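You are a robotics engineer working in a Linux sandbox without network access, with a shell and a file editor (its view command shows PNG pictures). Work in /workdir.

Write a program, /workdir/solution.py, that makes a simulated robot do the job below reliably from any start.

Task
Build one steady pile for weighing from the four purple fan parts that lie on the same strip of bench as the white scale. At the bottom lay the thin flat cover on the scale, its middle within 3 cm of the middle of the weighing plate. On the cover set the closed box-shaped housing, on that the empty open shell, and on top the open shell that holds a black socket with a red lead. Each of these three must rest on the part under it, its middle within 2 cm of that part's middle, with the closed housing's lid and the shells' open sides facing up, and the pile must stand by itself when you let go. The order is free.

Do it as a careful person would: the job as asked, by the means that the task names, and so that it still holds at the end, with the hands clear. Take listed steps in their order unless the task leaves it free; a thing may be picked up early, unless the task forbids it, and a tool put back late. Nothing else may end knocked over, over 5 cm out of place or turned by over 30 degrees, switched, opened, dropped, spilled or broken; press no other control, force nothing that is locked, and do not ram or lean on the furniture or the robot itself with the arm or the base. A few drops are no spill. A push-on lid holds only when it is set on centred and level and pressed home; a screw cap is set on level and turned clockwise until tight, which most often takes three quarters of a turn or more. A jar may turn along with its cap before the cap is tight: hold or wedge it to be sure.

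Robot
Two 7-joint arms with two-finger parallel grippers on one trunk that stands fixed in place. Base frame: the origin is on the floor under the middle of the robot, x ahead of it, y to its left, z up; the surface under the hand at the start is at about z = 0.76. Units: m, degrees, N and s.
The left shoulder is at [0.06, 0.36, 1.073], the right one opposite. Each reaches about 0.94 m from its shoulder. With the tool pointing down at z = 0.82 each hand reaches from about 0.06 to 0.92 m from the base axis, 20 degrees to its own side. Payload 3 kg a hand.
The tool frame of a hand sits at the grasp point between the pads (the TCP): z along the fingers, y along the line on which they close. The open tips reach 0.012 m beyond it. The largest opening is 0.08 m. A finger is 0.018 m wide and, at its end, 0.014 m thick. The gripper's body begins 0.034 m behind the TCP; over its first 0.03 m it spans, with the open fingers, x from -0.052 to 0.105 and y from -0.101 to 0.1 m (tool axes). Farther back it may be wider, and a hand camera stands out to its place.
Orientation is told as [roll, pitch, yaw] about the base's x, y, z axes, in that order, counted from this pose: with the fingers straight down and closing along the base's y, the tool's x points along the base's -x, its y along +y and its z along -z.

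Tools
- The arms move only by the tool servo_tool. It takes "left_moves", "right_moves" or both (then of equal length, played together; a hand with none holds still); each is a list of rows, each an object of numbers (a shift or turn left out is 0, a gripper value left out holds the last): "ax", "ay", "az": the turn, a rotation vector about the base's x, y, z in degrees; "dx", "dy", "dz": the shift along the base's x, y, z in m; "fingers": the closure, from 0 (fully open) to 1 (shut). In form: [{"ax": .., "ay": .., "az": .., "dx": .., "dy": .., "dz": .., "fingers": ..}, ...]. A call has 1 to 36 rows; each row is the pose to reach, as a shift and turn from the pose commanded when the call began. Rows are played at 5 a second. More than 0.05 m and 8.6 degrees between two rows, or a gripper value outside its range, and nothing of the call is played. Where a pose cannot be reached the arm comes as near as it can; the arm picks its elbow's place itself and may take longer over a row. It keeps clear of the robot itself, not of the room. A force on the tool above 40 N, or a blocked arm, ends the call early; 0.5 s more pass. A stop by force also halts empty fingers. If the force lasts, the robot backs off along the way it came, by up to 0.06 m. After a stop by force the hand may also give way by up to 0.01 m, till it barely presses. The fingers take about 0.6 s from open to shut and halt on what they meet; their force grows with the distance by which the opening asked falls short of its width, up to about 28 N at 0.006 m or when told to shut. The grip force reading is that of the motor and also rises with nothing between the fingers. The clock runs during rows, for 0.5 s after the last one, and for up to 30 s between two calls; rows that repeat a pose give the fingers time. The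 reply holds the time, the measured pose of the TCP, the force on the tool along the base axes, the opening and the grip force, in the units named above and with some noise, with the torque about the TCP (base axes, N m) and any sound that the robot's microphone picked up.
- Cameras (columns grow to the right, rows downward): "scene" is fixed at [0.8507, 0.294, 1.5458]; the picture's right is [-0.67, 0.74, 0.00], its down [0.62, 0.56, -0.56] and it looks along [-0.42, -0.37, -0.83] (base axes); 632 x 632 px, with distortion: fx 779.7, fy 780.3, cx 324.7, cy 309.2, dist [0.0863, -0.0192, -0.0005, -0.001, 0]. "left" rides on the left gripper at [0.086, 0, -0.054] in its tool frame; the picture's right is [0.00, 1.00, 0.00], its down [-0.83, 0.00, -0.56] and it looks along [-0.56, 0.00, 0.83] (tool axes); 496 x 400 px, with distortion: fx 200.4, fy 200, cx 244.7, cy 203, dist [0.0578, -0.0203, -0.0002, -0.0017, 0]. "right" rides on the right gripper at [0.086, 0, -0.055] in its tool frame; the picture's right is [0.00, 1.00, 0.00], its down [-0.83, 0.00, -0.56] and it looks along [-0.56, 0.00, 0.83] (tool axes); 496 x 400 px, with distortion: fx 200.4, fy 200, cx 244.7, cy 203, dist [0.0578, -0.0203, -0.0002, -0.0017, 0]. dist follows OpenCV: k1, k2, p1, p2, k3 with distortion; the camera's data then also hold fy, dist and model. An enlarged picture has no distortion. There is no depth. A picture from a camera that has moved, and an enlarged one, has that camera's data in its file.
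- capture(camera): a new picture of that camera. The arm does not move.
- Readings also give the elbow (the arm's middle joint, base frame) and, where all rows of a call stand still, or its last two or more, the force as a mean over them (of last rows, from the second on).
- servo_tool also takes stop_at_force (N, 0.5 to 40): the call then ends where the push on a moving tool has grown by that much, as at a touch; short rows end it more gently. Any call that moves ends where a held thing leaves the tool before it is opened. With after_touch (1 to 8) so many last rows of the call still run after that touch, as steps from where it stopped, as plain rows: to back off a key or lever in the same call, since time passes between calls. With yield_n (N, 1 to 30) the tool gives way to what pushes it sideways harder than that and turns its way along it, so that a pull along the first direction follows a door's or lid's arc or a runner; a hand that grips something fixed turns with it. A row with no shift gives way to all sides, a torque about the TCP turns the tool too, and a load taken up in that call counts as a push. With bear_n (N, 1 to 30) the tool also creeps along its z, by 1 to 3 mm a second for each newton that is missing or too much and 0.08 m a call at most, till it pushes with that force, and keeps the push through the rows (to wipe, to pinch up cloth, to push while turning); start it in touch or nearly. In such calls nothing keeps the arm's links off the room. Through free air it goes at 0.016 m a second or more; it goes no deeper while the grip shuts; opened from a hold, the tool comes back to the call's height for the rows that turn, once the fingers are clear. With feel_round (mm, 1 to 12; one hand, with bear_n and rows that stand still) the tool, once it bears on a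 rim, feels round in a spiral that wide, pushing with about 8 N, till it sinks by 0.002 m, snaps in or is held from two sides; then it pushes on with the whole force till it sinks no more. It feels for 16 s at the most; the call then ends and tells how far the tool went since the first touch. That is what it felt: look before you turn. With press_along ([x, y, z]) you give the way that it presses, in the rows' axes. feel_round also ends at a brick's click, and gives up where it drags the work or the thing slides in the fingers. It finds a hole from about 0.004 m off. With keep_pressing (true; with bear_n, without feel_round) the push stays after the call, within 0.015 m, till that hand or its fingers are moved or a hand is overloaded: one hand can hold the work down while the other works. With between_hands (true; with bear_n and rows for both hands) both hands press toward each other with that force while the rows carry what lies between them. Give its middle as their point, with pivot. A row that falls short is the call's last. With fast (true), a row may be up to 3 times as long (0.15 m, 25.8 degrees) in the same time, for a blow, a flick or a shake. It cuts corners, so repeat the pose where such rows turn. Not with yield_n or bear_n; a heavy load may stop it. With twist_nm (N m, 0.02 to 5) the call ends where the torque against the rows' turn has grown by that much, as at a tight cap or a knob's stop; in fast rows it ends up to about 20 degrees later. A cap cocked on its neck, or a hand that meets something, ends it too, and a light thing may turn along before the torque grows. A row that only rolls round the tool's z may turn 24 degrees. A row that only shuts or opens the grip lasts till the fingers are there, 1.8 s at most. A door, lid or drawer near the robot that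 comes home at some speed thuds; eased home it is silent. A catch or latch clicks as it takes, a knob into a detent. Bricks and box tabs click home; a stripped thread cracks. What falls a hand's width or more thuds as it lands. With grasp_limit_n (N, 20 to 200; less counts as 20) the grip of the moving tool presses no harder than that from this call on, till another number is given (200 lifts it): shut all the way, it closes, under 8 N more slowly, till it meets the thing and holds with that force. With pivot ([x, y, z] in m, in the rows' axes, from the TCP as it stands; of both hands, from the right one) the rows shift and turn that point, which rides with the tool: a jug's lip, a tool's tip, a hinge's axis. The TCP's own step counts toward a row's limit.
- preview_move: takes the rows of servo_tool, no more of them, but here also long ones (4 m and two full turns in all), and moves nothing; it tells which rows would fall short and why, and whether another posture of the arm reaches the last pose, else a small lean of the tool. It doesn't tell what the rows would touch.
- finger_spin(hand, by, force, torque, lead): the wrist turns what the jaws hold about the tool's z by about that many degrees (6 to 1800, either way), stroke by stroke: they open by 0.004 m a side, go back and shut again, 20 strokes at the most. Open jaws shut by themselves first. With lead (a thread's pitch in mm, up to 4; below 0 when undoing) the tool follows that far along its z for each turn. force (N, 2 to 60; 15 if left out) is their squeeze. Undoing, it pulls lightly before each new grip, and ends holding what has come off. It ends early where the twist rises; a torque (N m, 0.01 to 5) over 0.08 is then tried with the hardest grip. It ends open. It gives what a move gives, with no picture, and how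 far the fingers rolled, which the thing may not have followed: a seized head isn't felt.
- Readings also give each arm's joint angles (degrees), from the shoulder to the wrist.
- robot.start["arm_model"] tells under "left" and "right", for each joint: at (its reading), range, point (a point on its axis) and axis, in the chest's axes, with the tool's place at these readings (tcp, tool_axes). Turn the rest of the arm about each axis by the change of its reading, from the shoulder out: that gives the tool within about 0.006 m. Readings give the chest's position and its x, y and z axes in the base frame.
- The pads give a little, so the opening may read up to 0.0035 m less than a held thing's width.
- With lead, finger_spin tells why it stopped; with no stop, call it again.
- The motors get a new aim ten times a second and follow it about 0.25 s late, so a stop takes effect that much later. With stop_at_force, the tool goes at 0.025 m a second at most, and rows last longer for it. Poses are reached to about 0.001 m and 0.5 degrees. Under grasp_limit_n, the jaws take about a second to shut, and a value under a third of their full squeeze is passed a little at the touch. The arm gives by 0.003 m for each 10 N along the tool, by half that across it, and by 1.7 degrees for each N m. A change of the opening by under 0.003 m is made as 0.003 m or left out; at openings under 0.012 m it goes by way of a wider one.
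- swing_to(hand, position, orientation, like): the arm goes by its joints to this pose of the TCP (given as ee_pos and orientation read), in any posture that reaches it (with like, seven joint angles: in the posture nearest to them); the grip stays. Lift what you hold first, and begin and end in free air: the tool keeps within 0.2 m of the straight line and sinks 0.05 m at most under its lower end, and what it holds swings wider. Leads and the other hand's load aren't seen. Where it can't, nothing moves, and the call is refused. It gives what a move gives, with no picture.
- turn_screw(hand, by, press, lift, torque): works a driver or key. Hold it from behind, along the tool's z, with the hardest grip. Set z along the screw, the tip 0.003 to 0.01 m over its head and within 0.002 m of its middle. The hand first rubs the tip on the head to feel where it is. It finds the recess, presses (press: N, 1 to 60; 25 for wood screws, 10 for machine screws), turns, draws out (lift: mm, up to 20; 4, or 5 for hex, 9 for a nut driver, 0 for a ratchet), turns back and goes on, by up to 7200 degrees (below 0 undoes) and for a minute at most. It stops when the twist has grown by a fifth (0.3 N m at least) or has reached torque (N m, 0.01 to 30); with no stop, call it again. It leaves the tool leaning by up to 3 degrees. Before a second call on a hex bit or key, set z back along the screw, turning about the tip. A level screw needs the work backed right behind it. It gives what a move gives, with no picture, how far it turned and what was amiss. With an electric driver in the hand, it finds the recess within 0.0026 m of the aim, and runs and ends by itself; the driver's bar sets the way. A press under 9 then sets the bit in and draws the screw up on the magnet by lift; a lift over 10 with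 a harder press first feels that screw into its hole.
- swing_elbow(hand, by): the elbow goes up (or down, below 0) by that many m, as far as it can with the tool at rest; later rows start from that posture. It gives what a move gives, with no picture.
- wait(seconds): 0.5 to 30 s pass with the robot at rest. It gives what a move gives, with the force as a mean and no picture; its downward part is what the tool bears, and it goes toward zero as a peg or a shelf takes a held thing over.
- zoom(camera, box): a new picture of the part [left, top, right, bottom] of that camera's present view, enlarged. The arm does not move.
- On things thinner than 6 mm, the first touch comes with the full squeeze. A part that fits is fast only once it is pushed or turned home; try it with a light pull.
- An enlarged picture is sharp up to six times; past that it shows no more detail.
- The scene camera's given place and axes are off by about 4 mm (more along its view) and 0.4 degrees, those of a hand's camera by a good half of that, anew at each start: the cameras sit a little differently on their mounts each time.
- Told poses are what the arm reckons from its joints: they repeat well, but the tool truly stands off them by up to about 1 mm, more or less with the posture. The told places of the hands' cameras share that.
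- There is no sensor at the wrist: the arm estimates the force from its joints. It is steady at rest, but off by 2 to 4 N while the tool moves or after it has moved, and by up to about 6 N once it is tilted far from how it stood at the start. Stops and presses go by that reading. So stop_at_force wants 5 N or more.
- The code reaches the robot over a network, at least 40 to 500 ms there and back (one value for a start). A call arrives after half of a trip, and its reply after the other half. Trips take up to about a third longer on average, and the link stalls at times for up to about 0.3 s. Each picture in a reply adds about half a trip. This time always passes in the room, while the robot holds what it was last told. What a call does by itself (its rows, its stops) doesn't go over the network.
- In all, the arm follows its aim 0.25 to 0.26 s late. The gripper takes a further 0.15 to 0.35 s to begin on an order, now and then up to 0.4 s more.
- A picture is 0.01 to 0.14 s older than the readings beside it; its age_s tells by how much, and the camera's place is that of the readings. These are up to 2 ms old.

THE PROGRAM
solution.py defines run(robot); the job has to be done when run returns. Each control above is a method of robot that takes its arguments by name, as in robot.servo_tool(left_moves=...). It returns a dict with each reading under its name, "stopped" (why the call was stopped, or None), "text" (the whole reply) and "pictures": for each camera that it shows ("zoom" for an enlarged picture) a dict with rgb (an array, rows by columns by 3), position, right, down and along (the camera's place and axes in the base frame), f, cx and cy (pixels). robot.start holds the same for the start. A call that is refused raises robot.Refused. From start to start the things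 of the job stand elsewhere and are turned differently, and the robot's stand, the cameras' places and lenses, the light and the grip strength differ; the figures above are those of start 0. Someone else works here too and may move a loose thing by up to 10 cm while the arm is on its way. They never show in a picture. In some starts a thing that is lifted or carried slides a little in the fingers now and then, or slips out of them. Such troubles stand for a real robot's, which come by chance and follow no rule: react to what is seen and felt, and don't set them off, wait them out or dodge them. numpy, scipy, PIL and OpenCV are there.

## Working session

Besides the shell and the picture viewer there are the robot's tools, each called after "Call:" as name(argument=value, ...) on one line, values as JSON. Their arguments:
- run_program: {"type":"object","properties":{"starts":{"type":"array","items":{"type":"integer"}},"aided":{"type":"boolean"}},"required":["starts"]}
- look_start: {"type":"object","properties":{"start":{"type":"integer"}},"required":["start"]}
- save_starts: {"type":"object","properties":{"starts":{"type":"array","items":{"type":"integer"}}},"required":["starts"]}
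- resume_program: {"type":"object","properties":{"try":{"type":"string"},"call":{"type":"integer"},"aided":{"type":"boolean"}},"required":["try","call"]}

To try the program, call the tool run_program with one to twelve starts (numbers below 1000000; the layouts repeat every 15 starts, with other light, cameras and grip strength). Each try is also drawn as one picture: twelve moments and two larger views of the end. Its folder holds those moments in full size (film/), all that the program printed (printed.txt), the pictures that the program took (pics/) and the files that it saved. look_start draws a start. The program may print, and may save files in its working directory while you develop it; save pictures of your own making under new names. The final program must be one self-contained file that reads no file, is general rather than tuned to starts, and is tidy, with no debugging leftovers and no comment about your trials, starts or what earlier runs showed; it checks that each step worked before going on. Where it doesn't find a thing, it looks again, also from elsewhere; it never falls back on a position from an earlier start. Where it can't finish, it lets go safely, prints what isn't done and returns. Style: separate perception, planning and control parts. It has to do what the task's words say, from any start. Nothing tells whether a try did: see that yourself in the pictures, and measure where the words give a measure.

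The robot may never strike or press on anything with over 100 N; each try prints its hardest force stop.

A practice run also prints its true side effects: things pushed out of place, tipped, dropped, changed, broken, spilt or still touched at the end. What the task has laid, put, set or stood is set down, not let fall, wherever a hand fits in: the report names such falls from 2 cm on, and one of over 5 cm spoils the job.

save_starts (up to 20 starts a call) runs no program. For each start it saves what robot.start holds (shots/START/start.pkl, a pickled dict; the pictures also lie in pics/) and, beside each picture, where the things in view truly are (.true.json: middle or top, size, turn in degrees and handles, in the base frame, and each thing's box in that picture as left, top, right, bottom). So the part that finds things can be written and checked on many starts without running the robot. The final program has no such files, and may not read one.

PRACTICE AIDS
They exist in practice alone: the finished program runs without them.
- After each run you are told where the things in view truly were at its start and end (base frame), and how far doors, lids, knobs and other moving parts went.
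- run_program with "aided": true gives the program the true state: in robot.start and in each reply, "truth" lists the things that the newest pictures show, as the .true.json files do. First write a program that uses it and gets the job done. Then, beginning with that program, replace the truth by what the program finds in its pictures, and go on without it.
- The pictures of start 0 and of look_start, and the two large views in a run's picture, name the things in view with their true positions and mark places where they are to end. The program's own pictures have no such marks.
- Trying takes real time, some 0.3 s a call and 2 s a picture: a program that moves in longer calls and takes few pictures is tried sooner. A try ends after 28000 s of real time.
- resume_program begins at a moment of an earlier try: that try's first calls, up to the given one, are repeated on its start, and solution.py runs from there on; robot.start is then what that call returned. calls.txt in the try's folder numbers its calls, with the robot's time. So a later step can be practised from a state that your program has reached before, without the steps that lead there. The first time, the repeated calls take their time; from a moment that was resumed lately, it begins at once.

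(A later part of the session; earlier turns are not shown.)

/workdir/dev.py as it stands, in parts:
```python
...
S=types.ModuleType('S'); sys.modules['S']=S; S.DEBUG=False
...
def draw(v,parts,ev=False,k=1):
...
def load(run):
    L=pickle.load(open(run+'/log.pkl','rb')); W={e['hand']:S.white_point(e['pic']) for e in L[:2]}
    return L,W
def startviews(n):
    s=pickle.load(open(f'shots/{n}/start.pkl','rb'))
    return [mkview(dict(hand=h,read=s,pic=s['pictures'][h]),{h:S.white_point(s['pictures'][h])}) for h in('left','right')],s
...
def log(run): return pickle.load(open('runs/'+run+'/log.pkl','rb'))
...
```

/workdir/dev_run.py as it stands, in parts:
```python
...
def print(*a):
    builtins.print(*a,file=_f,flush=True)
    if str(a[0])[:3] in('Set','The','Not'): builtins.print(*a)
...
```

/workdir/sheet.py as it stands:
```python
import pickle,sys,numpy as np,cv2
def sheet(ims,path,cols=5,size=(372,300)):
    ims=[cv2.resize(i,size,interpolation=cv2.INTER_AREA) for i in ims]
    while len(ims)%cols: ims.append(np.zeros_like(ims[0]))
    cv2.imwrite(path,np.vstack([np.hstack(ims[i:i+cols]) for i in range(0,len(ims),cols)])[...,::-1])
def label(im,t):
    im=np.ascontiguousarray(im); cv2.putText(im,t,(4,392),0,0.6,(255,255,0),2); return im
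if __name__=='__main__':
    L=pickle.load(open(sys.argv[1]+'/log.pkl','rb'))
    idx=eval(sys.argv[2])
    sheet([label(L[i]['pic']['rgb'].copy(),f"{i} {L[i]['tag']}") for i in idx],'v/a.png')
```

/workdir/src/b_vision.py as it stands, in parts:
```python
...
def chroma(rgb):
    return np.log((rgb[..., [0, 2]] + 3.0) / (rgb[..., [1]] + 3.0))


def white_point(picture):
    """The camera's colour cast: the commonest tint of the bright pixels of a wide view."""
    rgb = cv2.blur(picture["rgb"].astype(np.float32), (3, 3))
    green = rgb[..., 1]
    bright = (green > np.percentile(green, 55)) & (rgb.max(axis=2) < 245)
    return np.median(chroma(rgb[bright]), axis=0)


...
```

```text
start 41: the program ran to its end; ended at 230 s after 102 calls; force stops 0; side effects: none; picture: runs/027_start41/film.png
truly, at the start (base frame, m): fan cover middle [0.524, 0.1, 0.763], turned 90.0 degrees; kitchen scale pan top [0.562, -0.05, 0.778], turned 90.0 degrees; closed fan shell middle [0.635, -0.22, 0.774], turned 90.0 degrees; fan shell middle [0.635, 0.12, 0.774], turned 90.0 degrees; fan cover middle [0.635, -0.222, 0.79], turned 90.0 degrees; wired fan shell middle [0.535, -0.31, 0.774], turned 90.0 degrees; socket lead middle [0.536, -0.312, 0.779], turned to -80.0 degrees (shut 0.0, open 105.0); charging socket middle [0.535, -0.287, 0.766], turned 90.0 degrees; small button middle [0.549, -0.291, 0.764], turned 90.0 degrees; kitchen scale tare button middle [0.666, 0.005, 0.779], slid to -0.0 (shut 0.0, open 0.002); belt direction switch middle [0.634, 0.412, 0.827], turned to 0.0 degrees (shut 0.0, open 60.0); marker pen middle [0.615, -0.47, 0.769], turned 90.0 degrees; belt speed dial middle [0.564, 0.415, 0.827], turned to 0.0 degrees (shut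 -60.0, open 60.0); kitchen scale middle [0.58, -0.05, 0.769], turned 90.0 degrees; belt mains switch middle [0.634, 0.478, 0.827], turned to 60.0 degrees (shut 0.0, open 60.0)
truly, at the end (base frame, m): fan cover middle [0.567, -0.047, 0.781], turned -180.0 degrees; kitchen scale pan top [0.562, -0.05, 0.778], turned 90.0 degrees; closed fan shell middle [0.568, -0.048, 0.798], turned -180.0 degrees; fan shell middle [0.568, -0.049, 0.831], turned -180.0 degrees; fan cover middle [0.569, -0.048, 0.814], turned -180.0 degrees; wired fan shell middle [0.567, -0.05, 0.858], turned 91.0 degrees; charging socket middle [0.566, -0.027, 0.85], turned 91.0 degrees; socket lead middle [0.567, -0.053, 0.863], turned to -80.1 degrees (shut 0.0, open 105.0); small button middle [0.58, -0.03, 0.848], turned 91.0 degrees; kitchen scale tare button middle [0.666, 0.005, 0.779], slid to -0.0 (shut 0.0, open 0.002); kitchen scale middle [0.58, -0.05, 0.769], turned 90.0 degrees; belt speed dial middle [0.564, 0.415, 0.827], turned to 0.0 degrees (shut -60.0, open 60.0); marker pen middle [0.615, -0.47, 0.769], turned 90.0 degrees; belt direction switch middle [0.634, 0.412, 0.827], turned to 0.0 degrees (shut 0.0, open 60.0); belt mains switch middle [0.634, 0.478, 0.827], turned to 60.0 degrees (shut 0.0, open 60.0)
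truly, parts that move: socket lead turns from 0 (shut) to 105 (open) degrees: -80 at the start, -80.1 to -80 on the way, -80.1 at the end; kitchen scale tare button slides from 0 (shut) to 2 (open) mm: -0 at the start, -0 to -0 on the way, -0 at the end; belt direction switch turns from 0 (shut) to 60 (open) degrees: 0 at the start, 0 to 0 on the way, 0 at the end; belt speed dial turns from -60 (shut) to 60 (open) degrees: 0 at the start, 0 to 0 on the way, 0 at the end; belt mains switch turns from 0 (shut) to 60 (open) degrees: 60 at the start, 60 to 60 on the way, 60 at the end
The pile stands on the scale.

start 42: the program ran to its end; ended at 234 s after 101 calls; force stops 0; side effects: none; picture: runs/027_start42/film.png
truly, at the start (base frame, m): fan cover middle [0.653, 0.284, 0.763], turned 90.0 degrees; kitchen scale pan top [0.662, 0.0, 0.778], turned 90.0 degrees; closed fan shell middle [0.735, -0.17, 0.774], turned 90.0 degrees; fan shell middle [0.735, 0.17, 0.774], turned 90.0 degrees; fan cover middle [0.735, -0.171, 0.79], turned 90.0 degrees; wired fan shell middle [0.635, -0.26, 0.774], turned 90.0 degrees; socket lead middle [0.636, -0.262, 0.779], turned to -80.0 degrees (shut 0.0, open 105.0); charging socket middle [0.635, -0.236, 0.766], turned 90.0 degrees; small button middle [0.649, -0.24, 0.764], turned 90.0 degrees; belt speed dial middle [0.664, 0.465, 0.827], turned to 0.0 degrees (shut -60.0, open 60.0); belt direction switch middle [0.734, 0.462, 0.827], turned to 0.0 degrees (shut 0.0, open 60.0); marker pen middle [0.715, -0.42, 0.769], turned 90.0 degrees; kitchen scale middle [0.68, 0.0, 0.769], turned 90.0 degrees; belt mains switch middle [0.734, 0.528, 0.827], turned to 60.0 degrees (shut 0.0, open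 60.0); belt stop button middle [0.668, 0.575, 0.825], slid to -0.0 (shut 0.0, open 0.004); kitchen scale tare button middle [0.766, 0.055, 0.779], slid to -0.0 (shut 0.0, open 0.002)
truly, at the end (base frame, m): fan cover middle [0.666, 0.002, 0.781], turned 0.0 degrees; kitchen scale pan top [0.662, 0.0, 0.778], turned 90.0 degrees; closed fan shell middle [0.666, 0.001, 0.798], turned -180.0 degrees; fan shell middle [0.664, 0.002, 0.831], turned 180.0 degrees; fan cover middle [0.667, 0.001, 0.814], turned -180.0 degrees; wired fan shell middle [0.664, 0.001, 0.858], turned 90.0 degrees; charging socket middle [0.664, 0.025, 0.85], turned 90.0 degrees; small button middle [0.678, 0.021, 0.848], turned 90.0 degrees; socket lead middle [0.665, -0.001, 0.863], turned to -80.1 degrees (shut 0.0, open 105.0); kitchen scale tare button middle [0.766, 0.055, 0.779], slid to -0.0 (shut 0.0, open 0.002); kitchen scale middle [0.68, 0.0, 0.769], turned 90.0 degrees; belt speed dial middle [0.664, 0.465, 0.827], turned to 0.0 degrees (shut -60.0, open 60.0); marker pen middle [0.715, -0.42, 0.769], turned 90.0 degrees; belt direction switch middle [0.734, 0.462, 0.827], turned to 0.0 degrees (shut 0.0, open 60.0); belt mains switch middle [0.734, 0.528, 0.827], turned to 60.0 degrees (shut 0.0, open 60.0); belt stop button middle [0.668, 0.575, 0.825], slid to -0.0 (shut 0.0, open 0.004)
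truly, parts that move: socket lead turns from 0 (shut) to 105 (open) degrees: -80 at the start, -80.1 to -80 on the way, -80.1 at the end; belt speed dial turns from -60 (shut) to 60 (open) degrees: 0 at the start, 0 to 0 on the way, 0 at the end; belt direction switch turns from 0 (shut) to 60 (open) degrees: 0 at the start, 0 to 0 on the way, 0 at the end; belt mains switch turns from 0 (shut) to 60 (open) degrees: 60 at the start, 60 to 60 on the way, 60 at the end; belt stop button slides from 0 (shut) to 4 (open) mm: -0 at the start, -0 to -0 on the way, -0 at the end; kitchen scale tare button slides from 0 (shut) to 2 (open) mm: -0 at the start, -0 to -0 on the way, -0 at the end
The pile stands on the scale.

start 43: the program ran to its end; ended at 226 s after 104 calls; force stops 0; side effects: none; picture: runs/027_start43/film.png
truly, at the start (base frame, m): fan cover middle [0.523, 0.112, 0.763], turned 90.0 degrees; kitchen scale pan top [0.612, -0.05, 0.778], turned 90.0 degrees; closed fan shell middle [0.685, -0.22, 0.774], turned 90.0 degrees; fan shell middle [0.685, 0.12, 0.774], turned 90.0 degrees; fan cover middle [0.685, -0.222, 0.79], turned 90.0 degrees; wired fan shell middle [0.585, -0.31, 0.774], turned 90.0 degrees; socket lead middle [0.586, -0.312, 0.779], turned to -80.0 degrees (shut 0.0, open 105.0); charging socket middle [0.585, -0.287, 0.766], turned 90.0 degrees; small button middle [0.599, -0.291, 0.764], turned 90.0 degrees; belt speed dial middle [0.614, 0.415, 0.827], turned to 0.0 degrees (shut -60.0, open 60.0); marker pen middle [0.665, -0.47, 0.769], turned 90.0 degrees; belt direction switch middle [0.684, 0.412, 0.827], turned to 0.0 degrees (shut 0.0, open 60.0); kitchen scale middle [0.63, -0.05, 0.769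], turned 90.0 degrees; kitchen scale tare button middle [0.716, 0.005, 0.779], slid to -0.0 (shut 0.0, open 0.002); belt mains switch middle [0.684, 0.478, 0.827], turned to 60.0 degrees (shut 0.0, open 60.0); belt stop button middle [0.618, 0.525, 0.825], slid to -0.0 (shut 0.0, open 0.004)
truly, at the end (base frame, m): fan cover middle [0.616, -0.054, 0.781], turned -180.0 degrees; kitchen scale pan top [0.612, -0.05, 0.778], turned 90.0 degrees; closed fan shell middle [0.614, -0.055, 0.798], turned 180.0 degrees; fan shell middle [0.613, -0.057, 0.831], turned 180.0 degrees; fan cover middle [0.615, -0.055, 0.814], turned 180.0 degrees; wired fan shell middle [0.611, -0.058, 0.858], turned 89.0 degrees; charging socket middle [0.612, -0.034, 0.85], turned 89.0 degrees; socket lead middle [0.612, -0.06, 0.863], turned to -80.1 degrees (shut 0.0, open 105.0); small button middle [0.625, -0.038, 0.848], turned 89.0 degrees; kitchen scale tare button middle [0.716, 0.005, 0.779], slid to -0.0 (shut 0.0, open 0.002); kitchen scale middle [0.63, -0.05, 0.769], turned 90.0 degrees; marker pen middle [0.665, -0.47, 0.769], turned 90.0 degrees; belt speed dial middle [0.614, 0.415, 0.827], turned to 0.0 degrees (shut -60.0, open 60.0); belt direction switch middle [0.684, 0.412, 0.827], turned to 0.0 degrees (shut 0.0, open 60.0); belt mains switch middle [0.684, 0.478, 0.827], turned to 60.0 degrees (shut 0.0, open 60.0); belt stop button middle [0.618, 0.525, 0.825], slid to -0.0 (shut 0.0, open 0.004)
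truly, parts that move: socket lead turns from 0 (shut) to 105 (open) degrees: -80 at the start, -80.1 to -80 on the way, -80.1 at the end; belt speed dial turns from -60 (shut) to 60 (open) degrees: 0 at the start, 0 to 0 on the way, 0 at the end; belt direction switch turns from 0 (shut) to 60 (open) degrees: 0 at the start, 0 to 0 on the way, 0 at the end; kitchen scale tare button slides from 0 (shut) to 2 (open) mm: -0 at the start, -0 to -0 on the way, -0 at the end; belt mains switch turns from 0 (shut) to 60 (open) degrees: 60 at the start, 60 to 60 on the way, 60 at the end; belt stop button slides from 0 (shut) to 4 (open) mm: -0 at the start, -0 to -0 on the way, -0 at the end; belt start button slides from 0 (shut) to 4 (open) mm: -0 at the start, -0 to -0 on the way, -0 at the end
The pile stands on the scale.

start 44: the program ran to its end; ended at 221 s after 102 calls; force stops 0; side effects: none; picture: runs/027_start44/film.png
truly, at the start (base frame, m): fan cover middle [0.506, 0.18, 0.763], turned 90.0 degrees; kitchen scale pan top [0.562, -0.05, 0.778], turned 90.0 degrees; closed fan shell middle [0.635, -0.22, 0.774], turned 90.0 degrees; fan shell middle [0.635, 0.12, 0.774], turned 90.0 degrees; fan cover middle [0.635, -0.221, 0.79], turned 90.0 degrees; wired fan shell middle [0.535, -0.31, 0.774], turned 90.0 degrees; belt speed dial middle [0.564, 0.415, 0.827], turned to 0.0 degrees (shut -60.0, open 60.0); belt direction switch middle [0.634, 0.412, 0.827], turned to 0.0 degrees (shut 0.0, open 60.0); socket lead middle [0.536, -0.312, 0.779], turned to -80.0 degrees (shut 0.0, open 105.0); charging socket middle [0.535, -0.286, 0.766], turned 90.0 degrees; belt mains switch middle [0.634, 0.478, 0.827], turned to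 60.0 degrees (shut 0.0, open 60.0); small button middle [0.549, -0.29, 0.764], turned 90.0 degrees; belt stop button middle [0.568, 0.525, 0.825], slid to -0.0 (shut 0.0, open 0.004); marker pen middle [0.615, -0.47, 0.769], turned 90.0 degrees; kitchen scale tare button middle [0.666, 0.005, 0.779], slid to -0.0 (shut 0.0, open 0.002); kitchen scale middle [0.58, -0.05, 0.769], turned 90.0 degrees
truly, at the end (base frame, m): fan cover middle [0.565, -0.049, 0.781], turned 0.0 degrees; kitchen scale pan top [0.562, -0.05, 0.778], turned 90.0 degrees; closed fan shell middle [0.566, -0.049, 0.798], turned 180.0 degrees; fan shell middle [0.565, -0.047, 0.831], turned 180.0 degrees; fan cover middle [0.567, -0.049, 0.814], turned 180.0 degrees; wired fan shell middle [0.566, -0.048, 0.858], turned 90.0 degrees; charging socket middle [0.566, -0.024, 0.85], turned 90.0 degrees; small button middle [0.579, -0.028, 0.848], turned 90.0 degrees; socket lead middle [0.566, -0.05, 0.863], turned to -80.1 degrees (shut 0.0, open 105.0); kitchen scale tare button middle [0.666, 0.005, 0.779], slid to -0.0 (shut 0.0, open 0.002); kitchen scale middle [0.58, -0.05, 0.769], turned 90.0 degrees; belt speed dial middle [0.564, 0.415, 0.827], turned to 0.0 degrees (shut -60.0, open 60.0); marker pen middle [0.615, -0.47, 0.769], turned 90.0 degrees; belt direction switch middle [0.634, 0.412, 0.827], turned to 0.0 degrees (shut 0.0, open 60.0); belt mains switch middle [0.634, 0.478, 0.827], turned to 60.0 degrees (shut 0.0, open 60.0)
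truly, parts that move: belt speed dial turns from -60 (shut) to 60 (open) degrees: 0 at the start, 0 to 0 on the way, 0 at the end; belt direction switch turns from 0 (shut) to 60 (open) degrees: 0 at the start, 0 to 0 on the way, 0 at the end; socket lead turns from 0 (shut) to 105 (open) degrees: -80 at the start, -80.1 to -80 on the way, -80.1 at the end; belt mains switch turns from 0 (shut) to 60 (open) degrees: 60 at the start, 60 to 60 on the way, 60 at the end; belt stop button slides from 0 (shut) to 4 (open) mm: -0 at the start, -0 to -0 on the way, -0 at the end; kitchen scale tare button slides from 0 (shut) to 2 (open) mm: -0 at the start, -0 to -0 on the way, -0 at the end
The pile stands on the scale.

start 45: the program ran to its end; ended at 224 s after 101 calls; force stops 0; side effects: none; picture: runs/027_start45/film.png
truly, at the start (base frame, m): fan cover middle [0.541, 0.236, 0.763], turned 90.0 degrees; kitchen scale pan top [0.562, 0.0, 0.778], turned 90.0 degrees; closed fan shell middle [0.635, -0.17, 0.774], turned 90.0 degrees; fan shell middle [0.635, 0.17, 0.774], turned 90.0 degrees; fan cover middle [0.635, -0.171, 0.79], turned 90.0 degrees; wired fan shell middle [0.535, -0.26, 0.774], turned 90.0 degrees; socket lead middle [0.536, -0.262, 0.779], turned to -80.0 degrees (shut 0.0, open 105.0); charging socket middle [0.535, -0.236, 0.766], turned 90.0 degrees; small button middle [0.549, -0.24, 0.764], turned 90.0 degrees; belt speed dial middle [0.564, 0.465, 0.827], turned to 0.0 degrees (shut -60.0, open 60.0); marker pen middle [0.615, -0.42, 0.769], turned 90.0 degrees; belt direction switch middle [0.634, 0.462, 0.827], turned to 0.0 degrees (shut 0.0, open 60.0); kitchen scale tare button middle [0.666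, 0.055, 0.779], slid to -0.0 (shut 0.0, open 0.002); kitchen scale middle [0.58, 0.0, 0.769], turned 90.0 degrees; belt mains switch middle [0.634, 0.528, 0.827], turned to 60.0 degrees (shut 0.0, open 60.0); belt stop button middle [0.568, 0.575, 0.825], slid to -0.0 (shut 0.0, open 0.004)
truly, at the end (base frame, m): fan cover middle [0.566, 0.004, 0.781], turned 0.0 degrees; kitchen scale pan top [0.562, 0.0, 0.778], turned 90.0 degrees; closed fan shell middle [0.564, 0.003, 0.798], turned 180.0 degrees; fan shell middle [0.564, 0.001, 0.831], turned 180.0 degrees; fan cover middle [0.565, 0.003, 0.814], turned 180.0 degrees; wired fan shell middle [0.563, -0.003, 0.858], turned 90.0 degrees; charging socket middle [0.563, 0.02, 0.85], turned 90.0 degrees; socket lead middle [0.564, -0.006, 0.863], turned to -80.1 degrees (shut 0.0, open 105.0); small button middle [0.577, 0.016, 0.848], turned 90.0 degrees; kitchen scale tare button middle [0.666, 0.055, 0.779], slid to -0.0 (shut 0.0, open 0.002); kitchen scale middle [0.58, 0.0, 0.769], turned 90.0 degrees; belt speed dial middle [0.564, 0.465, 0.827], turned to 0.0 degrees (shut -60.0, open 60.0); marker pen middle [0.615, -0.42, 0.769], turned 90.0 degrees; belt direction switch middle [0.634, 0.462, 0.827], turned to 0.0 degrees (shut 0.0, open 60.0); belt mains switch middle [0.634, 0.528, 0.827], turned to 60.0 degrees (shut 0.0, open 60.0); belt stop button middle [0.568, 0.575, 0.825], slid to -0.0 (shut 0.0, open 0.004)
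truly, parts that move: socket lead turns from 0 (shut) to 105 (open) degrees: -80 at the start, -80.1 to -80 on the way, -80.1 at the end; belt speed dial turns from -60 (shut) to 60 (open) degrees: 0 at the start, 0 to 0 on the way, 0 at the end; belt direction switch turns from 0 (shut) to 60 (open) degrees: 0 at the start, 0 to 0 on the way, 0 at the end; kitchen scale tare button slides from 0 (shut) to 2 (open) mm: -0 at the start, -0 to -0 on the way, -0 at the end; belt mains switch turns from 0 (shut) to 60 (open) degrees: 60 at the start, 60 to 60 on the way, 60 at the end; belt stop button slides from 0 (shut) to 4 (open) mm: -0 at the start, -0 to -0 on the way, -0 at the end; belt start button slides from 0 (shut) to 4 (open) mm: -0 at the start, -0 to -0 on the way, -0 at the end
The pile stands on the scale.
```

```bash
cd /workdir; cat > t11.py <<'E'
from dev import *
L=log('027_start35')
print(L[0]['white'],L[1]['white'])
from PIL import Image
ims=[np.array(Image.open(f'runs/027_start35/pics/000_{h}.png').convert('RGB')) for h in('left','right','scene')]
for im in ims: print(np.percentile(im[...,1],[10,30,55,80,95]))
ims+=[L[0]['pic']['rgb'],L[1]['pic']['rgb'],L[2]['pic']['rgb']]
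print([e['tag'][:8] for e in L[:10]])
sheet(ims,'v/a.png',3,(496,400))
E
python t11.py; head -20 runs/027_start35/dbg.txt
```

```text
[nan nan] [-0.  -0.1]
[126. 218. 253. 255. 255.]
[ 45.  66.  99. 134. 161.]
[ 32.  49. 108. 150. 172.]
['overview', 'overview', 'overview', 'overview', 'overview', 'overview', 'overview', 'overview', 'overview', 'overview']
   scale 0.46 [0.51, 0.01]
   scale 0.54 [0.58, 0.01]
   scale 0.43 [0.01, 0.0]
   scale 0.36 [0.33, 0.0]
Setback: could not find the cover and the housing and the empty shell and the wired shell
   scale 0.39 [0.09, 0.0]
   scale 0.51 [0.03, 0.0]
   scale 0.46 [0.03, 0.01]
   scale 0.39 [0.45, 0.0]
Setback: could not find the cover and the housing and the empty shell and the wired shell
   scale 0.35 [0.13, 0.02]
   scale 0.33 [0.0, 0.0]
   posture left 30.0 [0.326, 0.1769, 1.123] [32.4, 58.5, 3.4, 35.3, -2.5, 85.6, -18.0]
   scale 0.32 [0.0, 0.05]
   posture left 45.5 [0.23, 0.201, 1.3019] [58.4, 32.9, -26.0, 67.5, 13.7, 82.9, 64.1]
   scale 0.4 [0.48, 0.01]
Setback: could not find the cover and the housing and the empty shell and the wired shell
   posture left 46.4 [0.294, 0.1509, 1.164] [45.3, 58.0, -12.4, 29.7, 10.4, 92.9, 56.5]
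   scale 0.37 [0.5, 0.01]
   posture left 44.8 [0.2931, 0.153, 1.169] [44.1, 57.7, -9.5, 30.0, 7.8, 92.6, 56.2]
```

View /workdir/v/a.png

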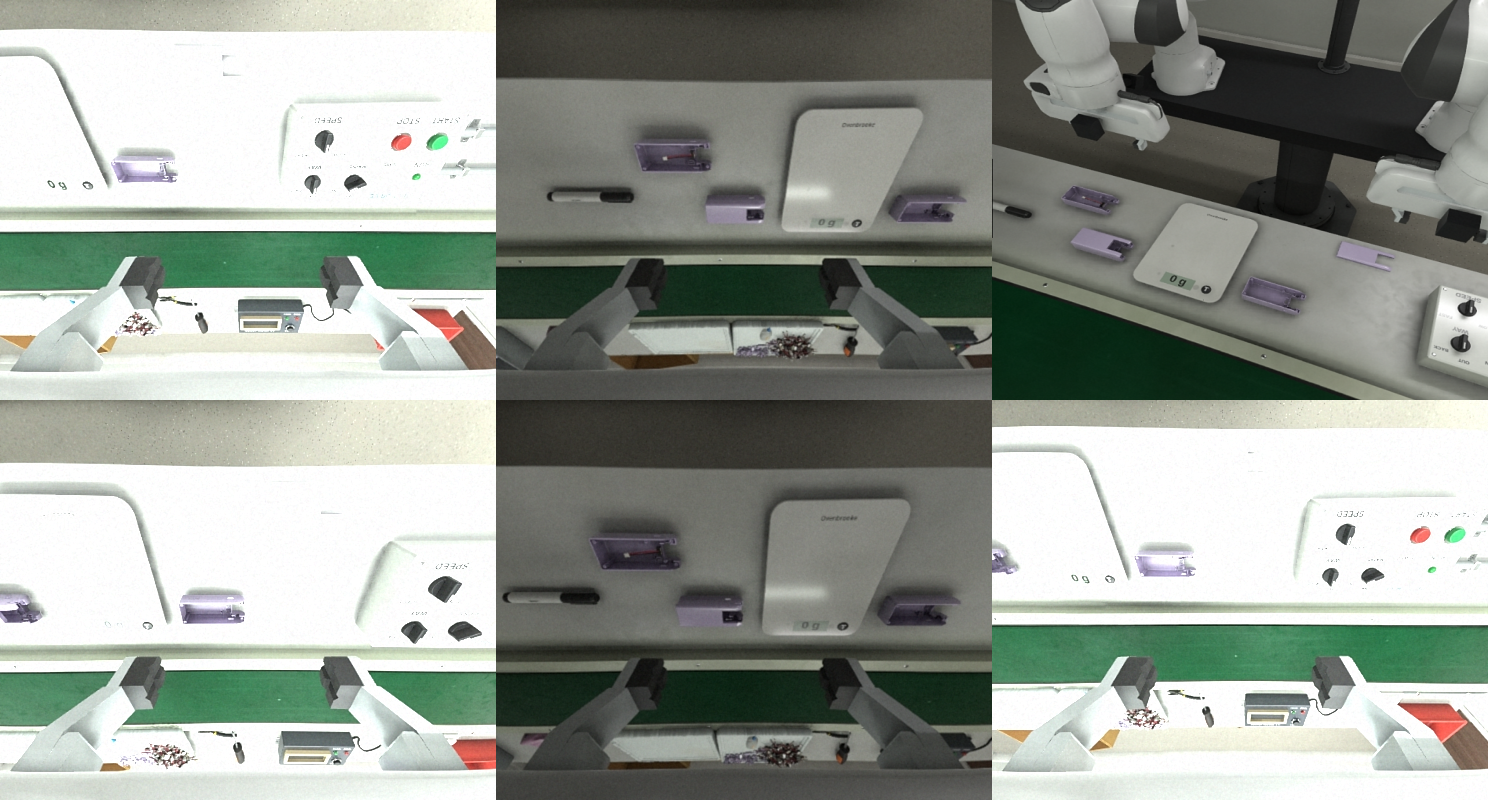

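Call:
save_starts(starts=[200,201,202,203,204,205,206,207,208,209,210,211,212,213,214,215,216,217,218,219])

```text
shots/200: start.pkl, pics/000_scene.true.json, pics/000_right.true.json, pics/000_left.true.json
shots/201: start.pkl, pics/000_scene.true.json, pics/000_right.true.json, pics/000_left.true.json
shots/202: start.pkl, pics/000_scene.true.json, pics/000_right.true.json, pics/000_left.true.json
shots/203: start.pkl, pics/000_scene.true.json, pics/000_right.true.json, pics/000_left.true.json
shots/204: start.pkl, pics/000_scene.true.json, pics/000_right.true.json, pics/000_left.true.json
shots/205: start.pkl, pics/000_scene.true.json, pics/000_right.true.json, pics/000_left.true.json
shots/206: start.pkl, pics/000_scene.true.json, pics/000_right.true.json, pics/000_left.true.json
shots/207: start.pkl, pics/000_scene.true.json, pics/000_right.true.json, pics/000_left.true.json
shots/208: start.pkl, pics/000_scene.true.json, pics/000_right.true.json, pics/000_left.true.json
shots/209: start.pkl, pics/000_scene.true.json, pics/000_right.true.json, pics/000_left.true.json
shots/210: start.pkl, pics/000_scene.true.json, pics/000_right.true.json, pics/000_left.true.json
shots/211: start.pkl, pics/000_scene.true.json, pics/000_right.true.json, pics/000_left.true.json
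shots/212: start.pkl, pics/000_scene.true.json, pics/000_right.true.json, pics/000_left.true.json
shots/213: start.pkl, pics/000_scene.true.json, pics/000_right.true.json, pics/000_left.true.json
shots/214: start.pkl, pics/000_scene.true.json, pics/000_right.true.json, pics/000_left.true.json
shots/215: start.pkl, pics/000_scene.true.json, pics/000_right.true.json, pics/000_left.true.json
shots/216: start.pkl, pics/000_scene.true.json, pics/000_right.true.json, pics/000_left.true.json
shots/217: start.pkl, pics/000_scene.true.json, pics/000_right.true.json, pics/000_left.true.json
shots/218: start.pkl, pics/000_scene.true.json, pics/000_right.true.json, pics/000_left.true.json
shots/219: start.pkl, pics/000_scene.true.json, pics/000_right.true.json, pics/000_left.true.json
```

```bash
cd /workdir; ls shots | tr '\n' ' '
```

```text
0 1 10 11 12 13 14 15 16 17 18 19 2 20 200 201 202 203 204 205 206 207 208 209 21 210 211 212 213 214 215 216 217 218 219 22 23 24 25 26 27 28 29 3 30 31 32 33 34 4 5 6 7 8 9 
```

Call:
save_starts(starts=[220,221,222,223,224,225,226,227,228,229,230,231,232,233,234,235,236,237,238,239])

```text
shots/220: start.pkl, pics/000_scene.true.json, pics/000_right.true.json, pics/000_left.true.json
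shots/221: start.pkl, pics/000_scene.true.json, pics/000_right.true.json, pics/000_left.true.json
shots/222: start.pkl, pics/000_scene.true.json, pics/000_right.true.json, pics/000_left.true.json
shots/223: start.pkl, pics/000_scene.true.json, pics/000_right.true.json, pics/000_left.true.json
shots/224: start.pkl, pics/000_scene.true.json, pics/000_right.true.json, pics/000_left.true.json
shots/225: start.pkl, pics/000_scene.true.json, pics/000_right.true.json, pics/000_left.true.json
shots/226: start.pkl, pics/000_scene.true.json, pics/000_right.true.json, pics/000_left.true.json
shots/227: start.pkl, pics/000_scene.true.json, pics/000_right.true.json, pics/000_left.true.json
shots/228: start.pkl, pics/000_scene.true.json, pics/000_right.true.json, pics/000_left.true.json
shots/229: start.pkl, pics/000_scene.true.json, pics/000_right.true.json, pics/000_left.true.json
shots/230: start.pkl, pics/000_scene.true.json, pics/000_right.true.json, pics/000_left.true.json
shots/231: start.pkl, pics/000_scene.true.json, pics/000_right.true.json, pics/000_left.true.json
shots/232: start.pkl, pics/000_scene.true.json, pics/000_right.true.json, pics/000_left.true.json
shots/233: start.pkl, pics/000_scene.true.json, pics/000_right.true.json, pics/000_left.true.json
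shots/234: start.pkl, pics/000_scene.true.json, pics/000_right.true.json, pics/000_left.true.json
shots/235: start.pkl, pics/000_scene.true.json, pics/000_right.true.json, pics/000_left.true.json
shots/236: start.pkl, pics/000_scene.true.json, pics/000_right.true.json, pics/000_left.true.json
shots/237: start.pkl, pics/000_scene.true.json, pics/000_right.true.json, pics/000_left.true.json
shots/238: start.pkl, pics/000_scene.true.json, pics/000_right.true.json, pics/000_left.true.json
shots/239: start.pkl, pics/000_scene.true.json, pics/000_right.true.json, pics/000_left.true.json
```

Call:
save_starts(starts=[240,241,242,243,244,245,246,247,248,249,250,251,252,253,254,255,256,257,258,259])

```text
shots/240: start.pkl, pics/000_scene.true.json, pics/000_right.true.json, pics/000_left.true.json
shots/241: start.pkl, pics/000_scene.true.json, pics/000_right.true.json, pics/000_left.true.json
shots/242: start.pkl, pics/000_scene.true.json, pics/000_right.true.json, pics/000_left.true.json
shots/243: start.pkl, pics/000_scene.true.json, pics/000_right.true.json, pics/000_left.true.json
shots/244: start.pkl, pics/000_scene.true.json, pics/000_right.true.json, pics/000_left.true.json
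shots/245: start.pkl, pics/000_scene.true.json, pics/000_right.true.json, pics/000_left.true.json
shots/246: start.pkl, pics/000_scene.true.json, pics/000_right.true.json, pics/000_left.true.json
shots/247: start.pkl, pics/000_scene.true.json, pics/000_right.true.json, pics/000_left.true.json
shots/248: start.pkl, pics/000_scene.true.json, pics/000_right.true.json, pics/000_left.true.json
shots/249: start.pkl, pics/000_scene.true.json, pics/000_right.true.json, pics/000_left.true.json
shots/250: start.pkl, pics/000_scene.true.json, pics/000_right.true.json, pics/000_left.true.json
shots/251: start.pkl, pics/000_scene.true.json, pics/000_right.true.json, pics/000_left.true.json
shots/252: start.pkl, pics/000_scene.true.json, pics/000_right.true.json, pics/000_left.true.json
shots/253: start.pkl, pics/000_scene.true.json, pics/000_right.true.json, pics/000_left.true.json
shots/254: start.pkl, pics/000_scene.true.json, pics/000_right.true.json, pics/000_left.true.json
shots/255: start.pkl, pics/000_scene.true.json, pics/000_right.true.json, pics/000_left.true.json
shots/256: start.pkl, pics/000_scene.true.json, pics/000_right.true.json, pics/000_left.true.json
shots/257: start.pkl, pics/000_scene.true.json, pics/000_right.true.json, pics/000_left.true.json
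shots/258: start.pkl, pics/000_scene.true.json, pics/000_right.true.json, pics/000_left.true.json
shots/259: start.pkl, pics/000_scene.true.json, pics/000_right.true.json, pics/000_left.true.json
```

Call:
save_starts(starts=[260,261,262,263,264,265,266,267,268,269,270,271,272,273,274,275,276,277,278,35])

```text
shots/260: start.pkl, pics/000_scene.true.json, pics/000_right.true.json, pics/000_left.true.json
shots/261: start.pkl, pics/000_scene.true.json, pics/000_right.true.json, pics/000_left.true.json
shots/262: start.pkl, pics/000_scene.true.json, pics/000_right.true.json, pics/000_left.true.json
shots/263: start.pkl, pics/000_scene.true.json, pics/000_right.true.json, pics/000_left.true.json
shots/264: start.pkl, pics/000_scene.true.json, pics/000_right.true.json, pics/000_left.true.json
shots/265: start.pkl, pics/000_scene.true.json, pics/000_right.true.json, pics/000_left.true.json
shots/266: start.pkl, pics/000_scene.true.json, pics/000_right.true.json, pics/000_left.true.json
shots/267: start.pkl, pics/000_scene.true.json, pics/000_right.true.json, pics/000_left.true.json
shots/268: start.pkl, pics/000_scene.true.json, pics/000_right.true.json, pics/000_left.true.json
shots/269: start.pkl, pics/000_scene.true.json, pics/000_right.true.json, pics/000_left.true.json
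shots/270: start.pkl, pics/000_scene.true.json, pics/000_right.true.json, pics/000_left.true.json
shots/271: start.pkl, pics/000_scene.true.json, pics/000_right.true.json, pics/000_left.true.json
shots/272: start.pkl, pics/000_scene.true.json, pics/000_right.true.json, pics/000_left.true.json
shots/273: start.pkl, pics/000_scene.true.json, pics/000_right.true.json, pics/000_left.true.json
shots/274: start.pkl, pics/000_scene.true.json, pics/000_right.true.json, pics/000_left.true.json
shots/275: start.pkl, pics/000_scene.true.json, pics/000_right.true.json, pics/000_left.true.json
shots/276: start.pkl, pics/000_scene.true.json, pics/000_right.true.json, pics/000_left.true.json
shots/277: start.pkl, pics/000_scene.true.json, pics/000_right.true.json, pics/000_left.true.json
shots/278: start.pkl, pics/000_scene.true.json, pics/000_right.true.json, pics/000_left.true.json
shots/35: start.pkl, pics/000_scene.true.json, pics/000_right.true.json, pics/000_left.true.json
```

```bash
cd /workdir; cat > t14.py <<'E'
from dev import *
import os
np.set_printoptions(precision=2)
R=[]
for n in sorted(map(int,os.listdir('shots'))):
    s=pickle.load(open(f'shots/{n}/start.pkl','rb'))
    for h in ('left','right','scene'):
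        im=s['pictures'][h]['rgb']; g=im.astype('f4').mean(2)
        reg=(slice(100,200),slice(100,400)) if h!='scene' else (slice(330,450),slice(100,500))
        noise=np.median(np.abs(g-cv2.blur(g,(3,3)))[reg])
        ch=np.median(S.chroma(im[reg].astype('f4')).reshape(-1,2),axis=0)
        R.append((n,h,np.median(g[reg]),(im[reg].max(2)>250).mean(),noise,*ch))
pickle.dump(R,open('expo.pkl','wb'))
for h in ('left','right','scene'):
    r=[x for x in R if x[1]==h]; r.sort(key=lambda x:x[2])
    print(h,len(r),'level',[(x[0],int(x[2])) for x in r[:5]],[(x[0],int(x[2]),round(float(x[3]),2)) for x in r[-8:]],np.percentile([x[2] for x in r],[10,50,90]))
    r.sort(key=lambda x:x[4]); print('  noise',[(x[0],round(float(x[4]),1)) for x in r[-5:]],np.median([x[4] for x in r]))
    print('  cast',np.percentile([x[5:] for x in r],[0,50,100],axis=0).T.tolist())
E
python t14.py
```

```text
left 115 level [(252, 76), (228, 83), (207, 91), (260, 91), (3, 92)] [(224, 176, 0.0), (255, 177, 0.0), (211, 178, 0.0), (276, 179, 0.0), (34, 182, 0.0), (217, 190, 0.0), (234, 193, 0.02), (35, 254, 0.86)] [116.4  145.33 171.33]
  noise [(234, 1.3), (226, 1.3), (250, 1.4), (20, 1.4), (30, 1.4)] 0.77778625
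  cast [[-0.07145894318819046, 0.0, 0.09065432846546173], [-0.1732717603445053, -0.04362064227461815, 0.045809537172317505]]
right 115 level [(278, 67), (228, 81), (230, 81), (272, 83), (213, 86)] [(2, 181, 0.01), (14, 183, 0.03), (238, 183, 0.01), (215, 184, 0.03), (6, 188, 0.01), (267, 189, 0.02), (261, 192, 0.01), (253, 228, 0.14)] [113.87 148.67 174.2 ]
  noise [(269, 1.3), (12, 1.4), (252, 1.4), (256, 1.4), (206, 1.5)] 0.81481934
  cast [[-0.06771816313266754, 0.005420036613941193, 0.09811786562204361], [-0.14903555810451508, -0.042559634894132614, 0.03257611393928528]]
scene 115 level [(21, 85), (236, 94), (219, 95), (23, 101), (221, 102)] [(248, 181, 0.0), (2, 182, 0.0), (201, 183, 0.0), (268, 183, 0.0), (34, 185, 0.0), (276, 190, 0.06), (261, 191, 0.0), (243, 196, 0.0)] [112.8 152.  174.4]
  noise [(7, 1.4), (23, 1.4), (219, 1.4), (234, 1.4), (262, 1.4)] 0.7407379
  cast [[-0.10008345544338226, 0.0, 0.07718964666128159], [-0.2231435328722, -0.041964221745729446, 0.05657036975026131]]
```

```bash
cd /workdir; cat > t11.py <<'E'
from dev import *
ims=[]
for n,h in ((253,1),(234,0),(278,1),(252,0)):
    vs,s=startviews(n); hh=('left','right')[h]
    ims+=[s['pictures'][hh]['rgb'],draw(vs[h],[],ev=True)]
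    print(S.white_point(s['pictures'][hh]))
sheet(ims,'v/a.png',4,(400,323))
E
python t11.py
```

```text
[-0.1 -0. ]
[ 0. -0.]
[ 0.1 -0.1]
[ 0.  -0.1]
```

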